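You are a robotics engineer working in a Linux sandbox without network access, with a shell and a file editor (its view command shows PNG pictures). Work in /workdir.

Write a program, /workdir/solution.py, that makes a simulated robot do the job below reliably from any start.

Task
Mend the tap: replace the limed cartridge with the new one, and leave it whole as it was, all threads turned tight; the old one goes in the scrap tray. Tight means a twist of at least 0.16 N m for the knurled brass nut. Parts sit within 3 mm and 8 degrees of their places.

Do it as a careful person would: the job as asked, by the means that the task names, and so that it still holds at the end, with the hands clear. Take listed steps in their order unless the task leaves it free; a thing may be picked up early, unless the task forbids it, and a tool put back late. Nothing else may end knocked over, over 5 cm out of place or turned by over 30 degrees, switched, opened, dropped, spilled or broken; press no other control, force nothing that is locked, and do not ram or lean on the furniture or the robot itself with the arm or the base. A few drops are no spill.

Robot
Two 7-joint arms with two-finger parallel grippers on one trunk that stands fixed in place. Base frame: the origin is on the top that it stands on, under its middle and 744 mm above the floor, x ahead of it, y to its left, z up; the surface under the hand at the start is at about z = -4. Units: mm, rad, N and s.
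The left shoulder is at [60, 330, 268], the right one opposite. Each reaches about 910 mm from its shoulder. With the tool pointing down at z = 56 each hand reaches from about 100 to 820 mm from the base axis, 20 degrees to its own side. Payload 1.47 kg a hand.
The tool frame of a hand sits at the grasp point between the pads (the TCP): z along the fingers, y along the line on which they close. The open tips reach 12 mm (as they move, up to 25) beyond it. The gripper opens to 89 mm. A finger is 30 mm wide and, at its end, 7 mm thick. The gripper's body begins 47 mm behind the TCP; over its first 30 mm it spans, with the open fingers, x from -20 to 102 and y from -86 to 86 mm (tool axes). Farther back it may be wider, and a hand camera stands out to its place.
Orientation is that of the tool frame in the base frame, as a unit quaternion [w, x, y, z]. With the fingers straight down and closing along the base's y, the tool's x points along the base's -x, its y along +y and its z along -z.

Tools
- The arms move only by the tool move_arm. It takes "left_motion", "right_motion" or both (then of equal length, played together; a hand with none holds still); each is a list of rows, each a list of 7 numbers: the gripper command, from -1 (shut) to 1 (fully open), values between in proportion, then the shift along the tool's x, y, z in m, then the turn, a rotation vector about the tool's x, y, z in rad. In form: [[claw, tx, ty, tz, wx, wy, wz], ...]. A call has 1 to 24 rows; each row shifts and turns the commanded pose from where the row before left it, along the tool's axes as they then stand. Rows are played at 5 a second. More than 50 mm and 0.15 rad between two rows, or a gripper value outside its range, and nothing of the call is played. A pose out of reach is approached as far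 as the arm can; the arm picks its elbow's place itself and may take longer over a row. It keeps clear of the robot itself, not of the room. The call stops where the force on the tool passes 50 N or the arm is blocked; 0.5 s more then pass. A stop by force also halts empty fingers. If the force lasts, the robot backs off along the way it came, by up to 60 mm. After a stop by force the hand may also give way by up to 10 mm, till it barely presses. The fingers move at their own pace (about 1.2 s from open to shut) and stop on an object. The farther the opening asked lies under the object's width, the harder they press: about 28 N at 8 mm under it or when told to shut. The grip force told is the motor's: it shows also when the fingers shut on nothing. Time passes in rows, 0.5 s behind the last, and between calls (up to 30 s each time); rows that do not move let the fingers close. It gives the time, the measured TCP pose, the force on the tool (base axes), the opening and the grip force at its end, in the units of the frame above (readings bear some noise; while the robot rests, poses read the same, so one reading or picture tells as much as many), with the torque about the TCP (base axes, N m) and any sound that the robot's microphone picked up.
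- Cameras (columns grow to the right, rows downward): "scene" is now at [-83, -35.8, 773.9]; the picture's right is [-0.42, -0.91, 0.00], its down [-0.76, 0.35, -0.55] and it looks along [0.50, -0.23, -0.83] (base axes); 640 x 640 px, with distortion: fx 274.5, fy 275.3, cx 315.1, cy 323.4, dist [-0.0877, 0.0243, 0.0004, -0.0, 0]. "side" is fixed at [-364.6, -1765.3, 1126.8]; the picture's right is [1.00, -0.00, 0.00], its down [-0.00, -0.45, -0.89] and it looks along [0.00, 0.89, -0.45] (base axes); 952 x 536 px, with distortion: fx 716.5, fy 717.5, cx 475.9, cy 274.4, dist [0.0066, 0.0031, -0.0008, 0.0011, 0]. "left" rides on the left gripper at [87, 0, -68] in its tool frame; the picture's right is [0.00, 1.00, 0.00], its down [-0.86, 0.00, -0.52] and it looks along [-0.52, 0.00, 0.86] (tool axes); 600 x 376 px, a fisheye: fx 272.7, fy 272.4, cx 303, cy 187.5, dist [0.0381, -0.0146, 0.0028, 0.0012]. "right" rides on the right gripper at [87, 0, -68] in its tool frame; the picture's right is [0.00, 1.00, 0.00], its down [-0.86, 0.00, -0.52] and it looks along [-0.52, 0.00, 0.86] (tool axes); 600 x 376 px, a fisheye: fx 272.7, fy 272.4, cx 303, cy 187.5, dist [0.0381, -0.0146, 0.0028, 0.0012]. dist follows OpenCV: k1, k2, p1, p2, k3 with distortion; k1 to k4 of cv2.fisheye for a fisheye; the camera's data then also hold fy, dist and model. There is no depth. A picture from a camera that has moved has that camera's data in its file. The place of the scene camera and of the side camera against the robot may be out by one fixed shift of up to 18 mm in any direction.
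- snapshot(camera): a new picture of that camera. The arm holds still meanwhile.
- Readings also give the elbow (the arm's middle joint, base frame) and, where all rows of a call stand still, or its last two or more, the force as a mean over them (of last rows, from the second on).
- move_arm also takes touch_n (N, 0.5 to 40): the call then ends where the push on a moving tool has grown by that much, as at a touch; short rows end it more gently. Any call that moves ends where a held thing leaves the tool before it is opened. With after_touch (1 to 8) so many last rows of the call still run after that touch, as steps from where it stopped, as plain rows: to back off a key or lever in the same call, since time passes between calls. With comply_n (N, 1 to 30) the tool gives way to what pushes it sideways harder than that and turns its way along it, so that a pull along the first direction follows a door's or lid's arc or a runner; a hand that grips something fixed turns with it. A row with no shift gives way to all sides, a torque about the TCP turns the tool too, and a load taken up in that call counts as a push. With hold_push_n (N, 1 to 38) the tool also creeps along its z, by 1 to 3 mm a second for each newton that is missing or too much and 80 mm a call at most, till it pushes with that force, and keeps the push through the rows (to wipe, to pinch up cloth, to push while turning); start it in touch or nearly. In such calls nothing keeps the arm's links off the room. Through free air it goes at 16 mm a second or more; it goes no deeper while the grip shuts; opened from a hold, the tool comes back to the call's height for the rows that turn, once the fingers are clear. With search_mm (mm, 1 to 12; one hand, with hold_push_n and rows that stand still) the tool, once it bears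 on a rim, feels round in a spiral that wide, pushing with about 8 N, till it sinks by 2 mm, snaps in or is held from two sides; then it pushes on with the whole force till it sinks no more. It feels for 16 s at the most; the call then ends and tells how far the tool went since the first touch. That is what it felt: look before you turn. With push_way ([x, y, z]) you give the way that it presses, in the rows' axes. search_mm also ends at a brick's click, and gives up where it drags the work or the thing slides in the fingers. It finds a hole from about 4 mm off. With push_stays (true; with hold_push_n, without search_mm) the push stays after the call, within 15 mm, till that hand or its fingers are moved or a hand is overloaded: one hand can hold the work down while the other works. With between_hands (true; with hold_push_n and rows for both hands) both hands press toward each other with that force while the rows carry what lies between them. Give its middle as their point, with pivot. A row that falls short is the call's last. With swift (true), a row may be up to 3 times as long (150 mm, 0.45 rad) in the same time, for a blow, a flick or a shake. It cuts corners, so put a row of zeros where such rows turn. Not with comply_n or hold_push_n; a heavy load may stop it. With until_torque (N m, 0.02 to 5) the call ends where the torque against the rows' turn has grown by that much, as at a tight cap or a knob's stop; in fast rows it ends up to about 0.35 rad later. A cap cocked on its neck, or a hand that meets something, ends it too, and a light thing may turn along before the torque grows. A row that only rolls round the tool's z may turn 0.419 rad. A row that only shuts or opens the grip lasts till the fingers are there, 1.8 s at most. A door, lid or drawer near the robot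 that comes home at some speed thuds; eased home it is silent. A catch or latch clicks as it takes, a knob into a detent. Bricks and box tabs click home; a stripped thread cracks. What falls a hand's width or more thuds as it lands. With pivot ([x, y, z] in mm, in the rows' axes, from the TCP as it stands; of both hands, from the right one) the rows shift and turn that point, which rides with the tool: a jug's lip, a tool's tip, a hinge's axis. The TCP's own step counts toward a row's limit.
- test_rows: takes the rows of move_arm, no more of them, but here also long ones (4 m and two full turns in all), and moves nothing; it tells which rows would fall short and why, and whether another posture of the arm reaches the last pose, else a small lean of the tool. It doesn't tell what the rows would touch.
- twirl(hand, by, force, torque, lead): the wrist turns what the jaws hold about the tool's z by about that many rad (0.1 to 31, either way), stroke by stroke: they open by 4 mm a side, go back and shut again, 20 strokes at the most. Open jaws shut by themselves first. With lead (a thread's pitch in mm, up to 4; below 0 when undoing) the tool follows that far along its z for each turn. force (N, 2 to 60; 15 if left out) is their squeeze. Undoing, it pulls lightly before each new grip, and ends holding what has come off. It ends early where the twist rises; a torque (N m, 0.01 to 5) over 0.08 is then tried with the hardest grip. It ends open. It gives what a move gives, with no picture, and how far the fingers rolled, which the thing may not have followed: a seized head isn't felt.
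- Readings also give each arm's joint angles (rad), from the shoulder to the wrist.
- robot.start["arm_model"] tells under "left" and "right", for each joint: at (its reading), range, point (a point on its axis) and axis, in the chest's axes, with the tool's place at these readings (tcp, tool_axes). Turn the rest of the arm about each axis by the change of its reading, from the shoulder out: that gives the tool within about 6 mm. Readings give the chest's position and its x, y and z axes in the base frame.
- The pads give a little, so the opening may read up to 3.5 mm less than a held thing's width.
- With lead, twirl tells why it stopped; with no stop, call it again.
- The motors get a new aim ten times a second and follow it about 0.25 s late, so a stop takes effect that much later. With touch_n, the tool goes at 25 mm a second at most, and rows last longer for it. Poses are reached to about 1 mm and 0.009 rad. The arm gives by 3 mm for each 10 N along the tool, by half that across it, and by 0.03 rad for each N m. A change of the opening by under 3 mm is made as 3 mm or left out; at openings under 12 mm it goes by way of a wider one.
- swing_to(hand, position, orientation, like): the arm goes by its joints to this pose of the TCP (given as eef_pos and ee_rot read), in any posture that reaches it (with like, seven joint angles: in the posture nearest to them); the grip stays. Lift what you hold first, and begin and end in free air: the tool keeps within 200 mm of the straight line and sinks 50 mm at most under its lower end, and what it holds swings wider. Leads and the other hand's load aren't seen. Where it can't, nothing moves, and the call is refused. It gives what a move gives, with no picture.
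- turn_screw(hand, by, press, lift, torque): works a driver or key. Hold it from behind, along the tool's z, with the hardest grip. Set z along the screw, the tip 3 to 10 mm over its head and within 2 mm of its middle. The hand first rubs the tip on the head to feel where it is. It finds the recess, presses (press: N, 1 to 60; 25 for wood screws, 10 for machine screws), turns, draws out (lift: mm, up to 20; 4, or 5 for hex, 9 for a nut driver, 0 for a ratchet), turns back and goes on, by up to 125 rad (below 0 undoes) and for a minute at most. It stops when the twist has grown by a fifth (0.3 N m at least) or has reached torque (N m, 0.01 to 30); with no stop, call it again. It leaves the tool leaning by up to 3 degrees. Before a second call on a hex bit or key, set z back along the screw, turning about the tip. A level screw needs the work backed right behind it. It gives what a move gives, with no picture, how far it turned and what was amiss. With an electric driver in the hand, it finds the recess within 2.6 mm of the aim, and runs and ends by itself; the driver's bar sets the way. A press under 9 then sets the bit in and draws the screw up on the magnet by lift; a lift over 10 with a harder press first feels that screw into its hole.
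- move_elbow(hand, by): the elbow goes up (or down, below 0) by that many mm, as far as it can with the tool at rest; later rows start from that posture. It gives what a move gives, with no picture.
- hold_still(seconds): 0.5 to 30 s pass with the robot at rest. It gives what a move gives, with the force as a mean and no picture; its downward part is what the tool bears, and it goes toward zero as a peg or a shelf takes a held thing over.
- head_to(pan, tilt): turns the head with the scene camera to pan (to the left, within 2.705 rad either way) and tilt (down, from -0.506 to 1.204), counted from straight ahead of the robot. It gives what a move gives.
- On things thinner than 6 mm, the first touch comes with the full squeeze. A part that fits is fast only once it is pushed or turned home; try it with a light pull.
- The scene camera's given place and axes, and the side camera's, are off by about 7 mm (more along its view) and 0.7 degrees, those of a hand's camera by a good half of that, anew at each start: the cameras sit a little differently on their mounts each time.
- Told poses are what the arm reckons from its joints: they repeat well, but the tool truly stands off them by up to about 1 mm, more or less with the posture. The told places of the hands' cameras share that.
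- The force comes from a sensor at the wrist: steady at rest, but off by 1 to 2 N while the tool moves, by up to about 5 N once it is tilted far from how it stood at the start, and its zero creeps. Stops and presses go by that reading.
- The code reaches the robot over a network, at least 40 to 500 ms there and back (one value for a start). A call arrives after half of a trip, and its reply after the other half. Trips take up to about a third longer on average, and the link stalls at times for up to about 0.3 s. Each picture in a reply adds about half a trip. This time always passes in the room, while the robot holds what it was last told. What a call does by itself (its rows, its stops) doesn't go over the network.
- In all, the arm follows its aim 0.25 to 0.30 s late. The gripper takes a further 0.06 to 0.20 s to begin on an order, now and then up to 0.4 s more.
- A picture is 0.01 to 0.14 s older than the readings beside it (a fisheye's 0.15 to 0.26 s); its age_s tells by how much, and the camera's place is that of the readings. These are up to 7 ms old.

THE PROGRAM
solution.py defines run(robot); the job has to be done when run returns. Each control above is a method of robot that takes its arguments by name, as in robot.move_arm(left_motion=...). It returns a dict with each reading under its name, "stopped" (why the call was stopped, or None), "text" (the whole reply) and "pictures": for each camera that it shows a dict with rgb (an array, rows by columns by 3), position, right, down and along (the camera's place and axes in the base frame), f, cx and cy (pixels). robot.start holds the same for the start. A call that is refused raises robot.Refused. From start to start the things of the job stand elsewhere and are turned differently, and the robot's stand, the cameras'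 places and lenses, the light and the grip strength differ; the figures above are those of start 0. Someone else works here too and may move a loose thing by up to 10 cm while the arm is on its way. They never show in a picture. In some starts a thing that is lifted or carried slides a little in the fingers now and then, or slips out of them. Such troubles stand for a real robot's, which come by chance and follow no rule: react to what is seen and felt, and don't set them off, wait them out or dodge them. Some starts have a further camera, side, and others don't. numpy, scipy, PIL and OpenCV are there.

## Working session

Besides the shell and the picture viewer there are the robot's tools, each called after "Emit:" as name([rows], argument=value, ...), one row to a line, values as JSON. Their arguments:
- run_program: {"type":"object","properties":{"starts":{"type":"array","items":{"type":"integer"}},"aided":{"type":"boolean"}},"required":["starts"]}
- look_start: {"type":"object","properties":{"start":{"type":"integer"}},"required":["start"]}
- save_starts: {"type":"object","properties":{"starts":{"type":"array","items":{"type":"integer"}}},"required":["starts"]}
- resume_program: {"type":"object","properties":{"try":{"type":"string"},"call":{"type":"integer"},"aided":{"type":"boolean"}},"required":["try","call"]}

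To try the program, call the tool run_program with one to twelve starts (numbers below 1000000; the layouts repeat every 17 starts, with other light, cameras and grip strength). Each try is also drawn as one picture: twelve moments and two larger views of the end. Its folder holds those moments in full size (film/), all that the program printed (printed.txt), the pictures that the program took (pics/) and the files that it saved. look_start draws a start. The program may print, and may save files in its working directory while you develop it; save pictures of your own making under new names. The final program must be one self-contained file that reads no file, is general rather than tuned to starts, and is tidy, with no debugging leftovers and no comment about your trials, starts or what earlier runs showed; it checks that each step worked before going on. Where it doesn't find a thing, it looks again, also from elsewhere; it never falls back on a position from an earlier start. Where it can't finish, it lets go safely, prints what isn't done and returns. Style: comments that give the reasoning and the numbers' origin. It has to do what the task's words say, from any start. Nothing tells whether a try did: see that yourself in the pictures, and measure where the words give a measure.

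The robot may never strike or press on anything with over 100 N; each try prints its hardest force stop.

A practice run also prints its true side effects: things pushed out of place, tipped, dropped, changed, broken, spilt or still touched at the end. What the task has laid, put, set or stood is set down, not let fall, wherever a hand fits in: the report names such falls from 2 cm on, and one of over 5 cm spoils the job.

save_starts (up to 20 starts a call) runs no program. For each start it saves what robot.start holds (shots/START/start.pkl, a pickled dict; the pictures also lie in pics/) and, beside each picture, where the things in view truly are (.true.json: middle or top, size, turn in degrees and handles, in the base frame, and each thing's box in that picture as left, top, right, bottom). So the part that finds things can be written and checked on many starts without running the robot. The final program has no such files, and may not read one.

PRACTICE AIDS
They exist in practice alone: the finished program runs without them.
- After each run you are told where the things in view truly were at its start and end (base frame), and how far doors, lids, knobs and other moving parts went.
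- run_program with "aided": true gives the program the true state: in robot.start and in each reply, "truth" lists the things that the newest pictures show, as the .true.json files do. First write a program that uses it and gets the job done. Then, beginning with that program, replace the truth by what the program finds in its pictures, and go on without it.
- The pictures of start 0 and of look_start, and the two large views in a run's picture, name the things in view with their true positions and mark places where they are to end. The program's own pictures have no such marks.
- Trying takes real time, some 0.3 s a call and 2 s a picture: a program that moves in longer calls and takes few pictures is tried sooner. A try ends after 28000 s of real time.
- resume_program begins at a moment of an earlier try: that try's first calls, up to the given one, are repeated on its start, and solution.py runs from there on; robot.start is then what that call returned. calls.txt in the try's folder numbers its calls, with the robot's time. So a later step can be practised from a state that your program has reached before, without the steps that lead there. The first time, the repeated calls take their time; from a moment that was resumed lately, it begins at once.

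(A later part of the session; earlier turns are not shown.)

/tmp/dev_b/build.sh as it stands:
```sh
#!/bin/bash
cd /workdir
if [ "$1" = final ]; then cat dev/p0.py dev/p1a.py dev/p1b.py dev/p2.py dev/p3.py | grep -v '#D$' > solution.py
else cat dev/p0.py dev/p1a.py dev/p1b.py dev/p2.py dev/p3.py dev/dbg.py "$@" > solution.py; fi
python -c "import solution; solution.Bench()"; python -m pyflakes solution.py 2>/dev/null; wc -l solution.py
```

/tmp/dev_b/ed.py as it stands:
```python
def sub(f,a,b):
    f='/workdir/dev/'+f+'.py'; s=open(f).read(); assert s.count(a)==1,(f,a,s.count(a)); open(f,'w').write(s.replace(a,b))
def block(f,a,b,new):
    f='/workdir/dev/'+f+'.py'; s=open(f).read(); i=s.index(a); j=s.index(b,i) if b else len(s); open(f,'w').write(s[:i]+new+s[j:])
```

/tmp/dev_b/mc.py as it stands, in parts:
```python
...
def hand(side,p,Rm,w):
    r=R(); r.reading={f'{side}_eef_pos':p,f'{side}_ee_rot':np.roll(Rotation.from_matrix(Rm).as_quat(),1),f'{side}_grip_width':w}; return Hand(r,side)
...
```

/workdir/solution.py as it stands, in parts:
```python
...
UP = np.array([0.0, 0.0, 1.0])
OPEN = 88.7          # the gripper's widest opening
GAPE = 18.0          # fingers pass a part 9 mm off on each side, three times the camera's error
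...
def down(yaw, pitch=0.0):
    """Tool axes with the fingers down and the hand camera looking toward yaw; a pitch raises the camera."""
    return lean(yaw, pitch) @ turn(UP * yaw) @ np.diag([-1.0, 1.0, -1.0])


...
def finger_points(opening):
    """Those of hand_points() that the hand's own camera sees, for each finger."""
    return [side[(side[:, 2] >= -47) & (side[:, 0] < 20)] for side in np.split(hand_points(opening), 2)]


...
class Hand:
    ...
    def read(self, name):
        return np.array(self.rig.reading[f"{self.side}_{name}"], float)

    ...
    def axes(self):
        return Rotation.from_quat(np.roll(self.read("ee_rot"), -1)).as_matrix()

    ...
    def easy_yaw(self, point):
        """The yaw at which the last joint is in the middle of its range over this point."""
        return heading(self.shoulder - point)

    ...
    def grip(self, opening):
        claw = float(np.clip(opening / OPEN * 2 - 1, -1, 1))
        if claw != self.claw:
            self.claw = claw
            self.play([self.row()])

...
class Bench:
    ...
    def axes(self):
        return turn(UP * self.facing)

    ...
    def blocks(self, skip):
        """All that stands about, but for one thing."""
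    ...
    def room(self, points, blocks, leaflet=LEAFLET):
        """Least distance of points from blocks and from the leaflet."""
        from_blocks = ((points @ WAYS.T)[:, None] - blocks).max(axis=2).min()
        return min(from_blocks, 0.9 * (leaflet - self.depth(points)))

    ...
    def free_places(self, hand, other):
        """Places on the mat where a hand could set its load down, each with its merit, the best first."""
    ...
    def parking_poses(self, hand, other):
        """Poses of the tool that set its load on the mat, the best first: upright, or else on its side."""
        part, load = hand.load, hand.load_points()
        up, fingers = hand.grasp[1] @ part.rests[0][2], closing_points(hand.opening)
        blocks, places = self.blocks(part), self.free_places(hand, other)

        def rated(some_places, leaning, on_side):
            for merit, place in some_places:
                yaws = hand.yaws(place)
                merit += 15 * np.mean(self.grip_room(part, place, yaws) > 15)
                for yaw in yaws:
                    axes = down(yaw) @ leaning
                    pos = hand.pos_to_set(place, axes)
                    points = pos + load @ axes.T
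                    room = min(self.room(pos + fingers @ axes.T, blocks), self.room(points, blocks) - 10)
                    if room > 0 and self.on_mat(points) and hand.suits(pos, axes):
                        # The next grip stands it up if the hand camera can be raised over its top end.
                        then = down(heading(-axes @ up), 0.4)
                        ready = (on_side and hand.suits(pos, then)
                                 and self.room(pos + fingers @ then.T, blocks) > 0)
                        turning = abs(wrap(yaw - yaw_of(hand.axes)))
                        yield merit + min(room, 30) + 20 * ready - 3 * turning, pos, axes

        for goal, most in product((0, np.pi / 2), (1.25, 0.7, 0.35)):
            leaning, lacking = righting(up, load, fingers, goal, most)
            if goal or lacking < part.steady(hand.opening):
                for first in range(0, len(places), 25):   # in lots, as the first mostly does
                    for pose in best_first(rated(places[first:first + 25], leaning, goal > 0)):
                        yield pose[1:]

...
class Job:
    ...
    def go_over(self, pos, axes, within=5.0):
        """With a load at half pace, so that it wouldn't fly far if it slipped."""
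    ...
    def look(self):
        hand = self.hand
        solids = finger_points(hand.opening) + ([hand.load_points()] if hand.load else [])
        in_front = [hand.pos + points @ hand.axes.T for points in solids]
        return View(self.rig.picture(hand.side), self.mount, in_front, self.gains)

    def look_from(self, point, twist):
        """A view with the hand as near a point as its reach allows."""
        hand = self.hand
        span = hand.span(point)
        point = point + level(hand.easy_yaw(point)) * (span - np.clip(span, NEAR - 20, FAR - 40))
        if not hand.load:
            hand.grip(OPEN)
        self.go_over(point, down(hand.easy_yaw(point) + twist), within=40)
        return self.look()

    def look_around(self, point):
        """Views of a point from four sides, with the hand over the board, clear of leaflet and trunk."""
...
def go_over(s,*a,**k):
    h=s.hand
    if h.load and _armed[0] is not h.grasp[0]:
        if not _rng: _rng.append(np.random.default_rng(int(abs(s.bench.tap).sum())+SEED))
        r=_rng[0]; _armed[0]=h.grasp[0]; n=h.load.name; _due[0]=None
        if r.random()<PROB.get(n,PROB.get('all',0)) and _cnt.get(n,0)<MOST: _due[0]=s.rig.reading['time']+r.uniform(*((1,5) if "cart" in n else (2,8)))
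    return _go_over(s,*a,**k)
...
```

```bash
cd /workdir; python - <<'E'
exec(open('dev/ed.py').read())
sub('p3','''        if not hand.load:
            hand.grip(OPEN)
        self.go_over(point, down(hand.easy_yaw(point) + twist), within=40)
        return self.look()''','''        self.go_over(point, down(hand.easy_yaw(point) + twist), within=40)
        if not hand.load:   # only up here, as the fingers' links spread wide
            hand.grip(OPEN)
        return self.look()''')
sub('p2','''        blocks, places = self.blocks(part), self.free_places(hand, other)

''','''        blocks, places = self.blocks(part), self.free_places(hand, other)
        # Drawn back from the part, the open fingers need more room than the body behind them.
        spread = np.vstack(finger_points(min(hand.opening + GAPE, OPEN)))
        swept = np.vstack([fingers, spread - UP * 35, spread - UP * 70])

''')
sub('p2','''room = min(self.room(pos + fingers @ axes.T, blocks), self.room(points, blocks) - 10)''','''room = min(self.room(pos + swept @ axes.T, blocks), self.room(points, blocks) - 10)''')
E
dev/build.sh final; awk 'length>109' solution.py; cp solution.py dev/final_e.py; grep -n -E '#D|\.say\(|\.seen\(|pickle|open\(' solution.py; cat dev/p1a.py dev/p1b.py
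```

```text
1665 solution.py
# ---------------------------------------------------------------- cameras and the board

MAT = np.array([297.0, 127.0])     # half length and half width of the board's green mat
MAT_RGB = np.array([57, 76, 72])   # its colour in a hand camera that has no cast
BOARD_TOP = 7.0                    # its height in the base frame, give or take 10 mm
TAP_OFF = 10.0                     # the tap's nest is this far from the mat's middle, spoutward


class View:
    """A picture with its camera, and the solids in front that hide part of it."""

    def __init__(self, picture, mount=np.zeros(6), in_front=(), gains=None):
        self.picture, self.in_front = picture, in_front
        self.raw = cv2.GaussianBlur(np.float32(picture["rgb"]), (0, 0), 0.7)
        self.balance(self.rough_gains() if gains is None else gains)
        self.remount(mount)
        self.hide([])

    def rough_gains(self):
        """A picture's greenest fiftieth is mat, whose red is 0.57 to 0.74 of its green but for a cast."""
        red, green, _ = np.moveaxis(cv2.blur(self.raw, (7, 7)) + 8, -1, 0)
        share = np.percentile(red / green, 2)
        return [np.clip(np.clip(share, 0.57, 0.74) / share, 0.82, 1.25), 1, 1]

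    def balance(self, gains):
        """Take out the cast of camera and light by a gain each for red, green and blue."""
        self.rgb, self.tints = self.raw * np.float32(gains), {}

    def remount(self, mount):
        """Correct the told pose by a turn and a shift, both in the camera's own axes."""
        told = np.array([self.picture[name] for name in ("right", "down", "along")], float).T
        self.axes = told @ turn(mount[:3])
        self.pos = np.array(self.picture["position"], float) + told @ mount[3:]

    def project(self, points):
        lens, k = self.picture, self.picture["dist"]
        local = (points - self.pos) @ self.axes
        radius = norm(local[..., :2], axis=-1) + 1e-9
        angle = np.arctan2(radius, local[..., 2])
        if lens["model"] == "fisheye":
            bent = angle * np.polyval([*k[3::-1], 1], angle ** 2)
        else:
            bent = np.tan(np.minimum(angle, 1.2))
            bent = bent * np.polyval([k[4], k[1], k[0], 1], bent ** 2)
        focal, centre = [lens["f"], lens["fy"]], [lens["cx"], lens["cy"]]
        return local[..., :2] * (bent / radius)[..., None] * focal + centre

    def hide(self, solids):
        """Mark what can't be seen: outside the round field, behind the hand and behind these."""
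        rows, columns = self.rgb.shape[:2]
        clear = np.zeros((rows, columns), np.float32)
        cv2.circle(clear, (columns // 2, rows // 2), columns // 2, 1, -1)
        for points in (*self.in_front, *solids):
            cv2.fillConvexPoly(clear, cv2.convexHull(np.int32(self.project(points))), 0)
        self.field = cv2.erode(clear, np.ones((9, 9)), borderValue=0)

    def shows(self, pixels):
        return self.sample(pixels, self.field) > 0.5

    def tint(self, name):
        if name not in self.tints:
            self.tints[name] = tint_map(self.rgb, name)
        return self.tints[name]

    def sample(self, pixels, image=None):
        """Values of the picture, or of an image made from it, at pixels; 0 outside."""
        image = self.rgb if image is None else image
        spots = np.float32(pixels).reshape(-1, 2)
        rows = np.resize(spots, (len(spots) // 1024 + 1, 1024, 2))   # remap wants a short grid
        values = cv2.remap(image, rows, None, cv2.INTER_LINEAR).reshape(-1, *image.shape[2:])
        return values[:len(spots)].reshape(pixels.shape[:-1] + image.shape[2:])


def is_mat(rgb):
    """The mat is a dark green in any light: more green than red, and not blue."""
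    red, green, blue = np.moveaxis(rgb, -1, 0)
    return (green > 1.1 * red + 2) & (green > 0.82 * blue) & (green < 175) & (red < 130)


def find_mat(views):
    """How well, where and how turned the mat's outline fits a map of the green on the table."""
    cell = 6.0
    ahead = np.array([400.0, 0.0, BOARD_TOP])   # amid the arms' reach
    ticks = np.arange(-110, 111) * cell
    size = tuple(int(2 * half / cell) for half in MAT)
    wider = tuple(cells + 10 for cells in size)
    best = (-1.0, None, None)
    for facing in np.arange(0, np.pi, 0.035):
        grid = ahead + ticks[:, None, None] * level(facing) + ticks[:, None] * level(facing + np.pi / 2)
        green = np.float32(np.any([is_mat(view.sample(view.project(grid))) for view in views], axis=0))
        inside, with_rim = (cv2.boxFilter(green, -1, box, normalize=False, borderType=cv2.BORDER_CONSTANT)
                            for box in (size, wider))
        merit = (inside - 2 * (with_rim - inside)) / np.prod(size)
        if merit.max() > best[0]:
            best = (merit.max(), grid[np.unravel_index(merit.argmax(), merit.shape)], facing)
    return best


def mat_gains(views, middle, facing):
    """Gains that take the mat 0.7 of the way to its usual colour; the rest is its own shade and sheen."""
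    ticks = np.linspace(-1, 1, 30)[:, None]
    grid = middle + ticks[:, None] * MAT[1] * level(facing) + ticks * MAT[0] * level(facing + np.pi / 2)
    pixels = [view.project(grid) for view in views]
    colours = [view.sample(spots, view.raw)[view.shows(spots)] for view, spots in zip(views, pixels)]
    return (MAT_RGB / np.median(np.vstack([MAT_RGB, *colours]), axis=0).clip(1)) ** 0.7


def mat_rim(middle, facing):
    """Points along the mat's rim, and the way out from each."""
    back, left = level(facing), level(facing + np.pi / 2)
    rim = [(middle + sign * out * depth + along * run, sign * out)
           for sign in (-1, 1)
           for out, depth, along, half in ((back, MAT[1], left, MAT[0]), (left, MAT[0], back, MAT[1]))
           for run in np.arange(8 - half, half - 4, 8)]
    return map(np.array, zip(*rim))


def peak_offset(values, index):
    """Where between its samples each row of values peaks, by a parabola through three."""
    rows, index = np.arange(len(values)), np.clip(index, 1, values.shape[1] - 2)
    before, peak, after = (values[rows, index + step] for step in (-1, 0, 1))
    return index + np.clip((after - before) / (2 * (2 * peak - before - after) + 1e-6), -1, 1)


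def rim_edges(view, points, outward, reach):
    """Look across the mat's expected rim for the step from green to brighter wood."""
    pixels = view.project(points)
    along = view.project(points + np.cross(outward, UP)) - pixels
    normal = along[:, ::-1] * [1, -1] / norm(along, axis=1, keepdims=True)
    normal *= np.sign(np.sum(normal * (view.project(points + outward) - pixels), axis=1, keepdims=True))
    steps = np.arange(-reach - 4, reach + 5)
    line = view.sample(pixels[:, None] + steps[:, None] * normal[:, None])
    green, red = is_mat(line), line[..., 0]
    rise = red[:, 5:-3] - red[:, 3:-5]
    edge = (green[:, :-8] & green[:, 1:-7] & ~green[:, 6:-2] & ~green[:, 8:]
            & (rise > 10) & (rise >= np.roll(rise, -1, axis=1)) & (red[:, 5:-3] > 1.5 * red[:, :-8]))
    # Blur lets the bright side of an edge eat about 0.4 px into the dark one.
    offset = peak_offset(rise, edge.argmax(axis=1)) - reach + 0.4
    return edge.any(axis=1), pixels + offset[:, None] * normal, normal


def calibrate(views, middle, facing):
    """Fit the mat's pose, but for its height, and the hand camera's mount to the rim in several views.

    Returns the mat's middle and heading, the mount, and how many rim points fit to half a pixel.
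    """
    guess = np.array([*np.zeros(6), *middle[:2], facing])
    # How far each may be off: the mount by the data sheet, the mat by the first look at it.
    spread = np.array([0.01] * 3 + [5.0] * 3 + [30, 30, 0.1])

    def rim(state):
        for view in views:
            view.remount(state[:6])
        return mat_rim(np.array([*state[6:8], middle[2]]), state[8])

    def misses(state, edges, reach):
        points, _ = rim(state)
        gaps = np.concatenate([np.sum((view.project(points) - pixels) * normal, axis=1)[seen]
                               for view, (seen, pixels, normal) in zip(views, edges)])
        # The arc tangent keeps edges that aren't the rim from pulling.
        return np.r_[np.arctan(4 * gaps / reach), (state - guess) / spread]

    state = guess
    for reach in (30, 16, 8, 4, 3):
        points, outward = rim(state)
        edges = [rim_edges(view, points, outward, reach) for view in views]
        state = least_squares(misses, state, x_scale=spread, args=(edges, reach)).x
    fitted = np.sum(abs(misses(state, edges, 4)) < np.arctan(0.5))
    return np.array([*state[6:8], middle[2]]), state[8], state[:6], fitted


# ---------------------------------------------------------------- finding things

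SEEN = 0.42          # likeness from which a thing counts as found; its surroundings reach about 0.35
CONFIRMED = 0.34     # enough where it is expected or nothing else is; bare mat reaches about 0.15


def ramp(value, none, full):
    return np.clip((value - none) / (full - none), 0, 1)


def tint_map(rgb, tint):
    """How well, from 0 to 1, each pixel fits a colour. Ratios of channels outlast light and shade."""
    red, green, blue = np.moveaxis(np.log((rgb + 8) / 84), -1, 0)   # the mat's green is about 0
    warm, cold = red - green, blue - green                          # the mat's are -0.3 and -0.05
    glare = np.maximum(green - 0.7, 0)                              # which bleaches a metal
    return np.float32(np.prod({
        "red": [ramp(warm, 0.35, 0.6)],
        "blue": [ramp(cold, 0.12, 0.3), ramp(cold - warm, 0.4, 0.7)],
        "brass": [ramp(cold - glare, -0.25, -0.6), ramp(warm, -0.2, -0.05), ramp(warm, 0.8, 0.55)],
        "black": [ramp(warm - 0.5 * green, -0.15, 0.12), ramp(green, 0.35, -0.1), ramp(warm, 0.5, 0.3)],
        "chrome": [ramp(np.maximum(warm, 0.3 * green - 0.3), -0.2, -0.1), ramp(warm, 0.3, 0.17),
                   ramp(abs(cold), 0.4, 0.25), ramp(green, -0.8, -0.4)],
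        "lime": [ramp(warm, -0.15, -0.02), ramp(warm, 0.8, 0.5), ramp(green, -0.7, -0.3)],
    }[tint], axis=0))


def circle(radius):
    return level(np.arange(24) * np.pi / 12) * radius


def oblong(start, end, half_width):
    return np.array([[start, -half_width, 0], [end, -half_width, 0],
                     [end, half_width, 0], [start, half_width, 0]], float)


class Shape:
    """The edges of a thing made of upright prisms (outline, low, high), with holes (radius, height).

    An edge is kept as points, each with its direction and the two faces that meet there.
    The thing's colour ends at its outline, up to a height, and at its holes unless they show it too.
    Low over the mat, a polished wall mirrors it and has no edges to be seen.
    """

    def __init__(self, prisms, holes=(), tinted_to=np.inf, tinted_holes=False, polished=False):
        edges, self.solids = [], []
        self.faint_to = 20 if polished else 0

        def add(start, end, face, other_face, out):
            count = max(round(norm(end - start) / 6), 1)
            edges.extend((start + (end - start) * (step + 0.5) / count, end - start, face, other_face, out)
                         for step in range(count))

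        for outline, low, high in prisms:
            ends = np.roll(outline, -1, axis=0)
            walls = unit(np.cross(ends - outline, UP))
            limits = np.r_[np.sum(walls * outline, axis=1), high, -low]
            self.solids.append((np.vstack([walls, UP, -UP]), limits))
            for start, end, wall, last_wall in zip(outline, ends, walls, np.roll(walls, 1, axis=0)):
                add(start + UP * low, end + UP * low, wall, -UP, wall - UP)
                add(start + UP * high, end + UP * high, wall, UP, wall + UP)
                add(start + UP * low, start + UP * high, wall, last_wall, wall + last_wall)
        for radius, height in holes:
            face, rim = (UP if height else -UP), circle(radius)
            for start, end in zip(rim, np.roll(rim, -1, axis=0)):
                add(start + UP * height, end + UP * height, face, 0 * face, -start)
        self.points, self.along, self.face, self.other_face, self.out = map(np.array, zip(*edges))
        self.sharp = np.sum(self.face * self.other_face, axis=1) < 0.5
        self.tinted = (self.points[:, 2] <= tinted_to) & (self.other_face.any(axis=1) | (not tinted_holes))
        self.middle = UP * self.points[:, 2].max() / 2

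    def edges_seen(self, view, feet, axes):
        """The edge points that show at each pose: its number, pixel, way out, and if on the outline."""
        eye = np.einsum("nij,ni->nj", axes, view.pos - feet)
        one, other = (eye @ face.T > np.sum(face * self.points, axis=1)
                      for face in (self.face, self.other_face))
        heights = feet[:, 2:] + axes[:, 2] @ self.points.T
        lowest = heights.min(axis=1, keepdims=True)
        faint = (heights < lowest + self.faint_to) & (lowest < BOARD_TOP + 35)
        pose, edge = np.nonzero(((one != other) | (one & self.sharp)) & ~faint)
        out = unit(np.cross(self.along[edge], eye[pose] - self.points[edge]))
        out *= np.sign(np.sum(out * self.out[edge], axis=1, keepdims=True))
        # Where one prism stands before or behind another, a ray just beside the edge hits the thing.
        for normals, limits in self.solids if len(self.solids) > 1 else ():
            beside = self.points[edge] + 1.5 * out
            pace = (eye[pose] - beside) @ normals.T + 1e-9
            crossing = (limits - beside @ normals.T) / pace
            enters, leaves = np.where(pace < 0, crossing, -9), np.where(pace > 0, crossing, 9)
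            free = enters.max(axis=1) > leaves.min(axis=1)
            pose, edge, out = pose[free], edge[free], out[free]
        pixels, beside = (view.project(feet[pose] + np.einsum("nij,nj->ni", axes[pose], points))
                          for points in (self.points[edge], self.points[edge] + out))
        return pose, pixels, unit(beside - pixels), (one != other)[pose, edge] & self.tinted[edge]


@dataclass(eq=False)
class Thing:
    """The tray or a part of the tap, as measured. Its own heights count from its foot."""
    name: str
    shape: Shape
    tint: str
    rests: list          # the ways in which it can lie, but for its heading; the proper one first
    radius: float
    height: float
    width: float = 0     # across the place where it is gripped
    tips: float = 0      # height of the fingertips in that grip
    seat: float = 0      # height of its foot on the whole tap
    meets: float = 0     # height of its foot where it first has to fit closely
    straddle: float = 0  # opening at which the fingertips bear on its top and miss the stem
    push: float = 0      # force that it may take to go home
    at: np.ndarray = None                                         # where its foot was last known to be
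    axes: np.ndarray = field(default_factory=lambda: np.eye(3))   # z up its axis, x along an arm

    @property
    def hold(self):
        """Height of the TCP over the foot in the grip."""
        return self.tips + tip_reach(self.width)

    @property
    def gape(self):
        return self.width + GAPE

    @property
    def way(self):
        return heading(self.axes[:, 0])

    @property
    def middle(self):
        return self.at + self.axes @ self.shape.middle

    @property
    def points(self):
        return self.at + self.shape.points @ self.axes.T

    def steady(self, opening):
        """The tilt up to which its weight is over its foot; none if it is held by foot and top."""
        return 0 if abs(opening - self.height) < 3 else min(2.2 * self.radius / self.height, 0.75)


def likeness(views, thing, feet, axes, blur=1.0):
    """How well a thing at each pose explains the pictures: about 0.1 where it isn't, 0.6 where it is.

    Half is for contrast across its edges, half for its colour being inside its outline and not outside.
    """
    sums = np.zeros((2, 3, len(feet)))
    for view in views:
        pose, pixels, out, outline = thing.shape.edges_seen(view, feet, axes)
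        step = norm(view.sample(pixels - out * blur) - view.sample(pixels + out * blur), axis=1)
        inside, outside = (view.sample(pixels + out * side * (blur + 1.5), view.tint(thing.tint))
                           for side in (-1, 1))
        seen = view.shows(pixels)
        # A step of 25 grey levels, well over the pictures' grain, counts half.
        cues = (step / (step + 25), np.ones(len(pose))), (inside - outside, outline)
        sums += [[np.bincount(pose, edges * weights, len(feet)) for weights in (value * seen, seen, 1)]
                 for value, edges in cues]
    # Hidden edges don't count against a pose so long as half of them show.
    return np.mean(sums[:, 0] / np.maximum(sums[:, 1], 0.5 * sums[:, 2]), axis=0)


def fit(views, thing, rest, middle, reach, swing, floor=None, play=0.0, tilt=0.0):
    """The likeliest pose near a guess, as (likeness, foot, axes), by ever closer random tries.

    Its middle may be off by reach and its heading by swing. It lies on a floor, turned like
    rest; or its height may be off by play, and it may lean by tilt.
    """
    shape, dice = thing.shape, np.random.default_rng(0)
    rise = -((shape.points - shape.middle) @ rest[2]).min()
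    spread = np.array([reach, reach, play, tilt, tilt, swing])
    brood = max(10 * (np.count_nonzero(spread) - 2), 5)
    count = brood * max(40, int(reach ** 2 / 25))   # 5 mm apart at most
    tries = [*middle, 0, 0, 0] + dice.uniform(-1, 1, (count, 6)) * spread
    for scatter in (5, 4, 3, 2.2, 1.5, 1, 0.6, 0.4, 0.2, 0):
        tries[:, 2] = (floor(tries[:, :3], thing) + rise if floor else
                       np.clip(tries[:, 2], middle[2] - play, middle[2] + play))
        axes = turn(flat(tries[:, 3:])) @ turn(tries[:, 3:] * UP) @ rest
        feet = tries[:, :3] - axes @ shape.middle
        merit = likeness(views, thing, feet, axes, 1 + 0.4 * scatter)
        best = tries[np.argsort(-merit)[:10]]
        steps = dice.normal(size=(10 * brood, 6)) * np.minimum(
            spread, np.array([1, 1, 1, 0.04, 0.04, 0.08 * scatter]) * scatter)
        # Half of the tries keep their heading, so that a good one isn't lost while the place is sought.
        steps[::2, 5] *= 0.1
        tries = np.vstack([best, np.repeat(best, brood, axis=0) + steps])
    return merit.max(), feet[merit.argmax()], axes[merit.argmax()]


def patches(views, thing, around, possible, count=6):
    """The possible places within 280 mm of a point where the pictures agree best on the thing's colour."""
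    cell = 4.0
    ticks = np.arange(-70, 71) * cell
    height = 0.7 * min(thing.height, 2 * thing.radius)   # inside it, however it lies
    grid = around + UP * height + ticks[:, None, None] * [1, 0, 0] + ticks[:, None] * [0, 1, 0]
    seen = [view.shows(view.project(grid)) for view in views]
    colour = [view.sample(view.project(grid), view.tint(thing.tint)) for view in views]
    colour = np.sum(np.multiply(colour, seen), axis=0) / np.maximum(np.sum(seen, axis=0), len(views) / 2)
    size = int(2 * thing.radius / cell) | 1
    merit = cv2.blur(colour, (size, size)) - cv2.blur(colour, (2 * size + 1, 2 * size + 1))
    merit *= possible(grid)
    for _ in range(count):
        place = grid[np.unravel_index(merit.argmax(), merit.shape)]
        merit[norm(grid - place, axis=2) < thing.radius + 15] = 0
        yield place
        if merit.max() < 0.05:
            break
```

Emit:
run_program(starts=[500,501,502,503,504,505,506,507,508,509,510,511])

```text
start 500: the program ran to its end; ended at 756 s after 404 calls; force stops 0; side effects: none; picture: runs/048_start500/film.png
truly, at the start (base frame, mm): new cartridge middle [627.0, 165.0, 50.0], turned 12.0 degrees; chrome tap cover middle [532.0, 24.0, 103.0], turned 3.0 degrees; black tap lever middle [534.0, -5.0, 143.0], turned 3.0 degrees; scrap tray top [699.0, -18.0, 15.0], turned 3.0 degrees; tap leaflet middle [594.0, 323.0, 131.0], turned 5.0 degrees; basin tap body middle [533.0, -1.0, 53.0], turned 3.0 degrees
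truly, at the end (base frame, mm): new cartridge middle [532.0, 24.0, 110.0], turned 0.0 degrees; chrome tap cover middle [532.0, 24.0, 103.0], turned 59.0 degrees; black tap lever middle [534.0, -5.0, 143.0], turned 4.0 degrees; limed cartridge middle [697.0, -17.0, 54.0], turned -108.0 degrees; scrap tray top [700.0, -18.0, 15.0], turned 3.0 degrees; basin tap body middle [533.0, 0.0, 53.0], turned 3.0 degrees; scrap tray middle [700.0, -18.0, 23.0], turned 3.0 degrees; tap work board middle [532.0, 34.0, 12.0], turned 3.0 degrees; tap leaflet middle [594.0, 323.0, 131.0], turned 5.0 degrees
Trying again: the cover is not where it was.
The tap is mended and whole, and the limed cartridge is in the scrap tray.

start 501: the program ran to its end; ended at 759 s after 439 calls; force stops 0; side effects: none; picture: runs/048_start501/film.png
truly, at the start (base frame, mm): new cartridge middle [390.0, -303.0, 46.0], turned -137.0 degrees; chrome tap cover middle [268.0, -191.0, 99.0], turned -91.0 degrees; black tap lever middle [239.0, -191.0, 139.0], turned -91.0 degrees; scrap tray top [216.0, -355.0, 11.0], turned -91.0 degrees; scrap tray middle [216.0, -355.0, 19.0], turned -91.0 degrees; tap leaflet middle [572.0, -84.0, 128.0], turned -92.0 degrees; basin tap body middle [244.0, -191.0, 49.0], turned -91.0 degrees; tap work board middle [278.0, -191.0, 8.0], turned -91.0 degrees
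truly, at the end (base frame, mm): new cartridge middle [268.0, -191.0, 106.0], turned -169.0 degrees; chrome tap cover middle [268.0, -191.0, 99.0], turned -45.0 degrees; black tap lever middle [239.0, -190.0, 139.0], turned -91.0 degrees; limed cartridge middle [210.0, -355.0, 50.0], turned 68.0 degrees; scrap tray top [216.0, -355.0, 11.0], turned -91.0 degrees; scrap tray middle [216.0, -355.0, 19.0], turned -91.0 degrees; basin tap body middle [243.0, -190.0, 49.0], turned -91.0 degrees; water jug middle [172.0, 630.0, 167.0], turned -71.0 degrees; steamer tank lid middle [384.0, 707.0, 210.0], turned to -0.0 degrees (shut 0.0, open 115.0); tap work board middle [278.0, -191.0, 8.0], turned -91.0 degrees; facial steamer middle [403.0, 707.0, 224.0], turned -91.0 degrees; facial steamer plug middle [585.0, 654.0, 210.0], turned -91.0 degrees; facial steamer cord middle [522.0, 652.0, 115.0]; tap leaflet middle [572.0, -84.0, 128.0], turned -92.0 degrees
truly, parts that move: steamer tank lid turns from 0 (shut) to 115 (open) degrees: -0 at the start, -0 to -0 on the way, -0 at the end; steamer switch turns from 0 (shut) to 16 (open) degrees: -0 at the start, -0 to -0 on the way, -0 at the end
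Trying again: the nut slipped in the fingers.
The tap is mended and whole, and the limed cartridge is in the scrap tray.

start 502: the program ran to its end; ended at 1182 s after 532 calls; force stops 0; side effects: none; picture: runs/048_start502/film.png
truly, at the start (base frame, mm): new cartridge middle [425.0, 31.0, 43.0], turned -111.0 degrees; chrome tap cover middle [425.0, 193.0, 96.0], turned -147.0 degrees; black tap lever middle [409.0, 217.0, 136.0], turned -147.0 degrees; scrap tray top [288.0, 171.0, 8.0], turned 114.0 degrees; tap leaflet middle [534.0, -89.0, 125.0], turned -149.0 degrees; basin tap body middle [411.0, 213.0, 46.0], turned -147.0 degrees; tap work board middle [430.0, 184.0, 5.0], turned -147.0 degrees; scrap tray middle [288.0, 171.0, 16.0], turned 114.0 degrees
truly, at the end (base frame, mm): new cartridge middle [426.0, 193.0, 103.0], turned -153.0 degrees; chrome tap cover middle [426.0, 193.0, 96.0], turned -78.0 degrees; black tap lever middle [410.0, 217.0, 136.0], turned -147.0 degrees; limed cartridge middle [297.0, 167.0, 47.0], turned 57.0 degrees; scrap tray top [289.0, 171.0, 8.0], turned 114.0 degrees; scrap tray middle [289.0, 171.0, 16.0], turned 114.0 degrees; basin tap body middle [412.0, 213.0, 46.0], turned -147.0 degrees; tap work board middle [431.0, 184.0, 5.0], turned -147.0 degrees; tap leaflet middle [534.0, -89.0, 125.0], turned -149.0 degrees
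Trying again: the nut slipped in the fingers.
Trying again: the fingers did not get hold of the nut.
Trying again: the nut slipped in the fingers.
The tap is mended and whole, and the limed cartridge is in the scrap tray.

start 503: the program ran to its end; ended at 655 s after 391 calls; force stops 0; side effects: none; picture: runs/048_start503/film.png
truly, at the start (base frame, mm): new cartridge middle [321.0, -57.0, 51.0], turned 17.0 degrees; chrome tap cover middle [233.0, -93.0, 104.0], turned -86.0 degrees; black tap lever middle [203.0, -95.0, 144.0], turned -86.0 degrees; scrap tray top [259.0, -255.0, 15.0], turned -88.0 degrees; tap leaflet middle [532.0, -151.0, 132.0], turned -83.0 degrees; scrap tray middle [259.0, -255.0, 24.0], turned -88.0 degrees; basin tap body middle [208.0, -95.0, 53.0], turned -86.0 degrees; tap work board middle [242.0, -93.0, 12.0], turned -86.0 degrees
truly, at the end (base frame, mm): new cartridge middle [232.0, -93.0, 111.0], turned -29.0 degrees; chrome tap cover middle [232.0, -93.0, 104.0], turned -145.0 degrees; black tap lever middle [203.0, -95.0, 144.0], turned -87.0 degrees; limed cartridge middle [264.0, -254.0, 55.0], turned 153.0 degrees; scrap tray top [259.0, -255.0, 15.0], turned -88.0 degrees; scrap tray middle [259.0, -255.0, 24.0], turned -88.0 degrees; basin tap body middle [208.0, -95.0, 53.0], turned -87.0 degrees; tap leaflet middle [532.0, -151.0, 132.0], turned -83.0 degrees; tap work board middle [242.0, -93.0, 12.0], turned -86.0 degrees; steamer tank lid middle [275.0, 811.0, 214.0], turned to -0.0 degrees (shut 0.0, open 115.0); facial steamer middle [294.0, 813.0, 229.0], turned -86.0 degrees; water jug middle [70.0, 718.0, 172.0], turned -66.0 degrees; facial steamer cord middle [417.0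, 768.0, 119.0]
truly, parts that move: steamer tank lid turns from 0 (shut) to 115 (open) degrees: -0 at the start, -0 to -0 on the way, -0 at the end
The tap is mended and whole, and the limed cartridge is in the scrap tray.

start 504: the program ran to its end; ended at 842 s after 447 calls; force stops 0; side effects: none; picture: runs/048_start504/film.png
truly, at the start (base frame, mm): new cartridge middle [474.0, -352.0, 44.0], turned -160.0 degrees; chrome tap cover middle [358.0, -177.0, 97.0], turned -82.0 degrees; black tap lever middle [328.0, -180.0, 137.0], turned -82.0 degrees; scrap tray top [330.0, -347.0, 8.0], turned -82.0 degrees; scrap tray middle [330.0, -347.0, 17.0], turned -82.0 degrees; basin tap body middle [333.0, -180.0, 46.0], turned -82.0 degrees; red t-shirt middle [398.0, -797.0, 24.0], its own corners (two of the hem, then the upper outer ends) [[320.0, -812.0, -6.0], [390.0, -794.0, -6.0], [460.0, -888.0, -7.0], [333.0, -728.0, -7.0]], the middle of its top edge [484.0, -808.0, -3.0], 21% lying open; tap work board middle [367.0, -175.0, 5.0], turned -82.0 degrees
truly, at the end (base frame, mm): new cartridge middle [357.0, -176.0, 104.0], turned -159.0 degrees; chrome tap cover middle [357.0, -177.0, 97.0], turned -140.0 degrees; black tap lever middle [328.0, -181.0, 137.0], turned -82.0 degrees; limed cartridge middle [338.0, -348.0, 48.0], turned 137.0 degrees; scrap tray top [330.0, -347.0, 8.0], turned -82.0 degrees; scrap tray middle [330.0, -347.0, 17.0], turned -82.0 degrees; basin tap body middle [333.0, -180.0, 46.0], turned -82.0 degrees; water jug middle [140.0, 622.0, 165.0], turned -62.0 degrees; steamer tank lid middle [339.0, 729.0, 207.0], turned to -0.0 degrees (shut 0.0, open 115.0); tap work board middle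 [367.0, -175.0, 5.0], turned -82.0 degrees; facial steamer middle [358.0, 731.0, 222.0], turned -82.0 degrees; facial steamer plug middle [545.0, 706.0, 207.0], turned -82.0 degrees; facial steamer cord middle [483.0, 696.0, 112.0]
truly, parts that move: steamer tank lid turns from 0 (shut) to 115 (open) degrees: -0 at the start, -0 to -0 on the way, -0 at the end; steamer switch turns from 0 (shut) to 16 (open) degrees: -0 at the start, -0 to -0 on the way, -0 at the end
Trying again: the cover is not where it was.
The tap is mended and whole, and the limed cartridge is in the scrap tray.

start 505: the program ran to its end; ended at 682 s after 374 calls; force stops 0; side effects: none; picture: runs/048_start505/film.png
truly, at the start (base frame, mm): new cartridge middle [431.0, -216.0, 50.0], turned 82.0 degrees; chrome tap cover middle [303.0, -128.0, 103.0], turned -98.0 degrees; black tap lever middle [274.0, -124.0, 143.0], turned -98.0 degrees; scrap tray top [230.0, -285.0, 15.0], turned -98.0 degrees; scrap tray middle [230.0, -285.0, 23.0], turned -98.0 degrees; tap leaflet middle [581.0, -181.0, 131.0], turned -95.0 degrees; basin tap body middle [278.0, -125.0, 53.0], turned -98.0 degrees; tap work board middle [313.0, -130.0, 12.0], turned -98.0 degrees
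truly, at the end (base frame, mm): new cartridge middle [303.0, -128.0, 110.0], turned 38.0 degrees; chrome tap cover middle [303.0, -128.0, 103.0], turned -109.0 degrees; black tap lever middle [273.0, -124.0, 143.0], turned -97.0 degrees; limed cartridge middle [221.0, -285.0, 54.0], turned 122.0 degrees; scrap tray top [230.0, -284.0, 15.0], turned -98.0 degrees; scrap tray middle [230.0, -284.0, 23.0], turned -98.0 degrees; basin tap body middle [278.0, -125.0, 53.0], turned -98.0 degrees; tap work board middle [313.0, -130.0, 12.0], turned -98.0 degrees; water jug middle [311.0, 699.0, 171.0], turned -78.0 degrees; tap leaflet middle [581.0, -181.0, 131.0], turned -95.0 degrees; steamer tank lid middle [532.0, 748.0, 214.0], turned to -0.0 degrees (shut 0.0, open 115.0); facial steamer middle [550.0, 745.0, 228.0], turned -98.0 degrees; steamer switch middle [475.0, 764.0, 129.0], turned to -0.0 degrees (shut 0.0, open 16.0)
truly, parts that move: steamer tank lid turns from 0 (shut) to 115 (open) degrees: -0 at the start, -0 to -0 on the way, -0 at the end; steamer switch turns from 0 (shut) to 16 (open) degrees: -0 at the start, -0 to -0 on the way, -0 at the end
The tap is mended and whole, and the limed cartridge is in the scrap tray.

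start 506: the program ran to its end; ended at 711 s after 397 calls; force stops 0; side effects: none; picture: runs/048_start506/film.png
truly, at the start (base frame, mm): new cartridge middle [345.0, -184.0, 48.0], turned 82.0 degrees; chrome tap cover middle [257.0, -84.0, 101.0], turned -85.0 degrees; black tap lever middle [228.0, -87.0, 141.0], turned -85.0 degrees; scrap tray top [248.0, -228.0, 13.0], turned 21.0 degrees; tap leaflet middle [540.0, -80.0, 129.0], turned -88.0 degrees; scrap tray middle [248.0, -228.0, 21.0], turned 21.0 degrees; basin tap body middle [233.0, -86.0, 51.0], turned -85.0 degrees; tap work board middle [267.0, -84.0, 10.0], turned -85.0 degrees
truly, at the end (base frame, mm): new cartridge middle [257.0, -84.0, 108.0], turned 77.0 degrees; chrome tap cover middle [257.0, -84.0, 101.0], turned -96.0 degrees; black tap lever middle [228.0, -87.0, 141.0], turned -84.0 degrees; limed cartridge middle [248.0, -226.0, 52.0], turned 95.0 degrees; scrap tray top [248.0, -227.0, 13.0], turned 21.0 degrees; scrap tray middle [248.0, -227.0, 21.0], turned 21.0 degrees; basin tap body middle [233.0, -86.0, 51.0], turned -86.0 degrees; tap work board middle [267.0, -83.0, 10.0], turned -85.0 degrees; tap leaflet middle [540.0, -80.0, 129.0], turned -88.0 degrees; steamer tank lid middle [287.0, 821.0, 212.0], turned to -0.0 degrees (shut 0.0, open 115.0); water jug middle [83.0, 724.0, 169.0], turned -65.0 degrees; facial steamer middle [306.0, 822.0, 226.0], turned -85.0 degrees
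truly, parts that move: steamer tank lid turns from 0 (shut) to 115 (open) degrees: -0 at the start, -0 to -0 on the way, -0 at the end
The tap is mended and whole, and the limed cartridge is in the scrap tray.

start 507: the program ran to its end; ended at 759 s after 425 calls; force stops 0; side effects: none; picture: runs/048_start507/film.png
truly, at the start (base frame, mm): new cartridge middle [368.0, 18.0, 47.0], turned 176.0 degrees; chrome tap cover middle [377.0, 167.0, 100.0], turned -137.0 degrees; black tap lever middle [357.0, 189.0, 140.0], turned -137.0 degrees; scrap tray top [251.0, 66.0, 12.0], turned -10.0 degrees; basin tap body middle [361.0, 186.0, 50.0], turned -137.0 degrees; tap leaflet middle [553.0, -47.0, 129.0], turned -140.0 degrees; tap work board middle [384.0, 160.0, 9.0], turned -137.0 degrees; scrap tray middle [251.0, 66.0, 20.0], turned -10.0 degrees
truly, at the end (base frame, mm): new cartridge middle [378.0, 168.0, 107.0], turned 133.0 degrees; chrome tap cover middle [378.0, 168.0, 100.0], turned 169.0 degrees; black tap lever middle [358.0, 189.0, 140.0], turned -137.0 degrees; limed cartridge middle [250.0, 63.0, 51.0], turned 49.0 degrees; scrap tray top [251.0, 66.0, 12.0], turned -10.0 degrees; scrap tray middle [251.0, 66.0, 20.0], turned -10.0 degrees; basin tap body middle [361.0, 186.0, 50.0], turned -137.0 degrees; tap work board middle [384.0, 160.0, 9.0], turned -137.0 degrees; tap leaflet middle [553.0, -47.0, 129.0], turned -140.0 degrees
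Trying again: the nut slipped in the fingers.
The tap is mended and whole, and the limed cartridge is in the scrap tray.

start 508: the program ran to its end; ended at 752 s after 432 calls; force stops 0; side effects: none; picture: runs/048_start508/film.png
truly, at the start (base frame, mm): new cartridge middle [509.0, 227.0, 50.0], turned -102.0 degrees; chrome tap cover middle [415.0, 200.0, 103.0], turned -140.0 degrees; black tap lever middle [396.0, 223.0, 144.0], turned -140.0 degrees; scrap tray top [256.0, 133.0, 15.0], turned -140.0 degrees; tap leaflet middle [533.0, -46.0, 132.0], turned -143.0 degrees; basin tap body middle [399.0, 219.0, 53.0], turned -140.0 degrees; scrap tray middle [256.0, 133.0, 24.0], turned -140.0 degrees; tap work board middle [422.0, 192.0, 12.0], turned -140.0 degrees
truly, at the end (base frame, mm): new cartridge middle [415.0, 200.0, 110.0], turned -138.0 degrees; chrome tap cover middle [415.0, 200.0, 103.0], turned -165.0 degrees; black tap lever middle [396.0, 222.0, 144.0], turned -140.0 degrees; limed cartridge middle [262.0, 128.0, 54.0], turned 80.0 degrees; scrap tray top [256.0, 133.0, 15.0], turned -140.0 degrees; scrap tray middle [256.0, 133.0, 24.0], turned -140.0 degrees; basin tap body middle [399.0, 219.0, 53.0], turned -140.0 degrees; tap work board middle [422.0, 192.0, 12.0], turned -140.0 degrees; tap leaflet middle [533.0, -46.0, 132.0], turned -143.0 degrees
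Trying again: the ring is not where it was.
The tap is mended and whole, and the limed cartridge is in the scrap tray.

start 509: the program ran to its end; ended at 780 s after 420 calls; force stops 0; side effects: none; picture: runs/048_start509/film.png
truly, at the start (base frame, mm): new cartridge middle [323.0, -279.0, 49.0], turned -176.0 degrees; chrome tap cover middle [247.0, -83.0, 102.0], turned -89.0 degrees; black tap lever middle [217.0, -83.0, 142.0], turned -89.0 degrees; scrap tray top [212.0, -233.0, 13.0], turned -55.0 degrees; basin tap body middle [222.0, -83.0, 51.0], turned -89.0 degrees; tap work board middle [257.0, -82.0, 10.0], turned -89.0 degrees; tap leaflet middle [526.0, -190.0, 130.0], turned -89.0 degrees; scrap tray middle [212.0, -233.0, 22.0], turned -55.0 degrees
truly, at the end (base frame, mm): new cartridge middle [247.0, -82.0, 109.0], turned -162.0 degrees; chrome tap cover middle [247.0, -82.0, 102.0], turned -115.0 degrees; black tap lever middle [217.0, -83.0, 142.0], turned -90.0 degrees; limed cartridge middle [206.0, -239.0, 53.0], turned 137.0 degrees; scrap tray top [212.0, -233.0, 13.0], turned -55.0 degrees; basin tap body middle [222.0, -83.0, 51.0], turned -89.0 degrees; scrap tray middle [212.0, -233.0, 22.0], turned -55.0 degrees; tap work board middle [257.0, -82.0, 10.0], turned -89.0 degrees; tap leaflet middle [526.0, -190.0, 130.0], turned -89.0 degrees; water jug middle [120.0, 735.0, 170.0], turned -69.0 degrees; facial steamer plug middle [531.0, 773.0, 212.0], turned -89.0 degrees; facial steamer middle [348.0, 820.0, 227.0], turned -89.0 degrees
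truly, parts that move: steamer tank lid turns from 0 (shut) to 115 (open) degrees: -0 at the start, -0 to -0 on the way, -0 at the end
Trying again: the ring is not where it was.
The tap is mended and whole, and the limed cartridge is in the scrap tray.

start 510: the program ran to its end; ended at 676 s after 389 calls; force stops 0; side effects: none; picture: runs/048_start510/film.png
truly, at the start (base frame, mm): new cartridge middle [382.0, -273.0, 49.0], turned 80.0 degrees; chrome tap cover middle [266.0, -102.0, 102.0], turned -76.0 degrees; black tap lever middle [237.0, -110.0, 143.0], turned -76.0 degrees; scrap tray top [258.0, -275.0, 14.0], turned -76.0 degrees; tap leaflet middle [528.0, -71.0, 131.0], turned -78.0 degrees; basin tap body middle [241.0, -108.0, 52.0], turned -76.0 degrees; tap work board middle [275.0, -100.0, 11.0], turned -76.0 degrees; scrap tray middle [258.0, -275.0, 23.0], turned -76.0 degrees; red t-shirt middle [378.0, -714.0, 30.0], its own corners (two of the hem, then the upper outer ends) [[302.0, -738.0, 0.0], [370.0, -712.0, 0.0], [449.0, -797.0, -1.0], [305.0, -653.0, -1.0]], the middle of its top edge [464.0, -715.0, 3.0], 21% lying open
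truly, at the end (base frame, mm): new cartridge middle [266.0, -102.0, 110.0], turned 89.0 degrees; chrome tap cover middle [266.0, -102.0, 102.0], turned -30.0 degrees; black tap lever middle [237.0, -109.0, 143.0], turned -76.0 degrees; limed cartridge middle [258.0, -274.0, 53.0], turned 138.0 degrees; scrap tray top [258.0, -274.0, 14.0], turned -76.0 degrees; scrap tray middle [258.0, -274.0, 23.0], turned -76.0 degrees; basin tap body middle [242.0, -108.0, 52.0], turned -75.0 degrees; tap work board middle [275.0, -100.0, 11.0], turned -76.0 degrees; tap leaflet middle [528.0, -71.0, 131.0], turned -78.0 degrees; steamer tank lid middle [142.0, 795.0, 213.0], turned to -0.0 degrees (shut 0.0, open 115.0); facial steamer cord middle [290.0, 779.0, 118.0]; facial steamer middle [160.0, 800.0, 227.0], turned -76.0 degrees
truly, parts that move: steamer tank lid turns from 0 (shut) to 115 (open) degrees: -0 at the start, -0 to -0 on the way, -0 at the end
The tap is mended and whole, and the limed cartridge is in the scrap tray.

start 511: the program ran to its end; ended at 715 s after 374 calls; force stops 0; side effects: none; picture: runs/048_start511/film.png
truly, at the start (base frame, mm): new cartridge middle [390.0, -274.0, 46.0], turned -57.0 degrees; chrome tap cover middle [249.0, -154.0, 99.0], turned -80.0 degrees; black tap lever middle [220.0, -159.0, 139.0], turned -80.0 degrees; limed cartridge middle [249.0, -154.0, 106.0], turned -80.0 degrees; scrap tray top [283.0, -296.0, 10.0], turned -89.0 degrees; tap leaflet middle [542.0, -179.0, 127.0], turned -74.0 degrees; scrap tray middle [283.0, -296.0, 19.0], turned -89.0 degrees; basin tap body middle [225.0, -159.0, 48.0], turned -80.0 degrees; red t-shirt middle [321.0, -772.0, 26.0],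 its own corners (two of the hem, then the upper outer ends) [[244.0, -791.0, -4.0], [313.0, -769.0, -4.0], [387.0, -860.0, -5.0], [253.0, -706.0, -5.0]], the middle of its top edge [407.0, -779.0, -1.0], 21% lying open; tap work board middle [259.0, -152.0, 7.0], turned -80.0 degrees
truly, at the end (base frame, mm): new cartridge middle [249.0, -154.0, 106.0], turned 37.0 degrees; chrome tap cover middle [249.0, -154.0, 99.0], turned -33.0 degrees; black tap lever middle [220.0, -159.0, 139.0], turned -79.0 degrees; limed cartridge middle [286.0, -295.0, 50.0], turned 133.0 degrees; scrap tray top [283.0, -296.0, 10.0], turned -89.0 degrees; scrap tray middle [283.0, -296.0, 19.0], turned -89.0 degrees; basin tap body middle [225.0, -158.0, 48.0], turned -79.0 degrees; tap work board middle [259.0, -152.0, 7.0], turned -80.0 degrees; tap leaflet middle [542.0, -179.0, 127.0], turned -74.0 degrees; steamer tank lid middle [186.0, 749.0, 209.0], turned to -0.0 degrees (shut 0.0, open 115.0); facial steamer cord middle [332.0, 723.0, 114.0]; facial steamer middle [204.0, 753.0, 224.0], turned -80.0 degrees
truly, parts that move: steamer tank lid turns from 0 (shut) to 115 (open) degrees: -0 at the start, -0 to -0 on the way, -0 at the end
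Trying again: the ring slipped in the fingers.
The tap is mended and whole, and the limed cartridge is in the scrap tray.
```

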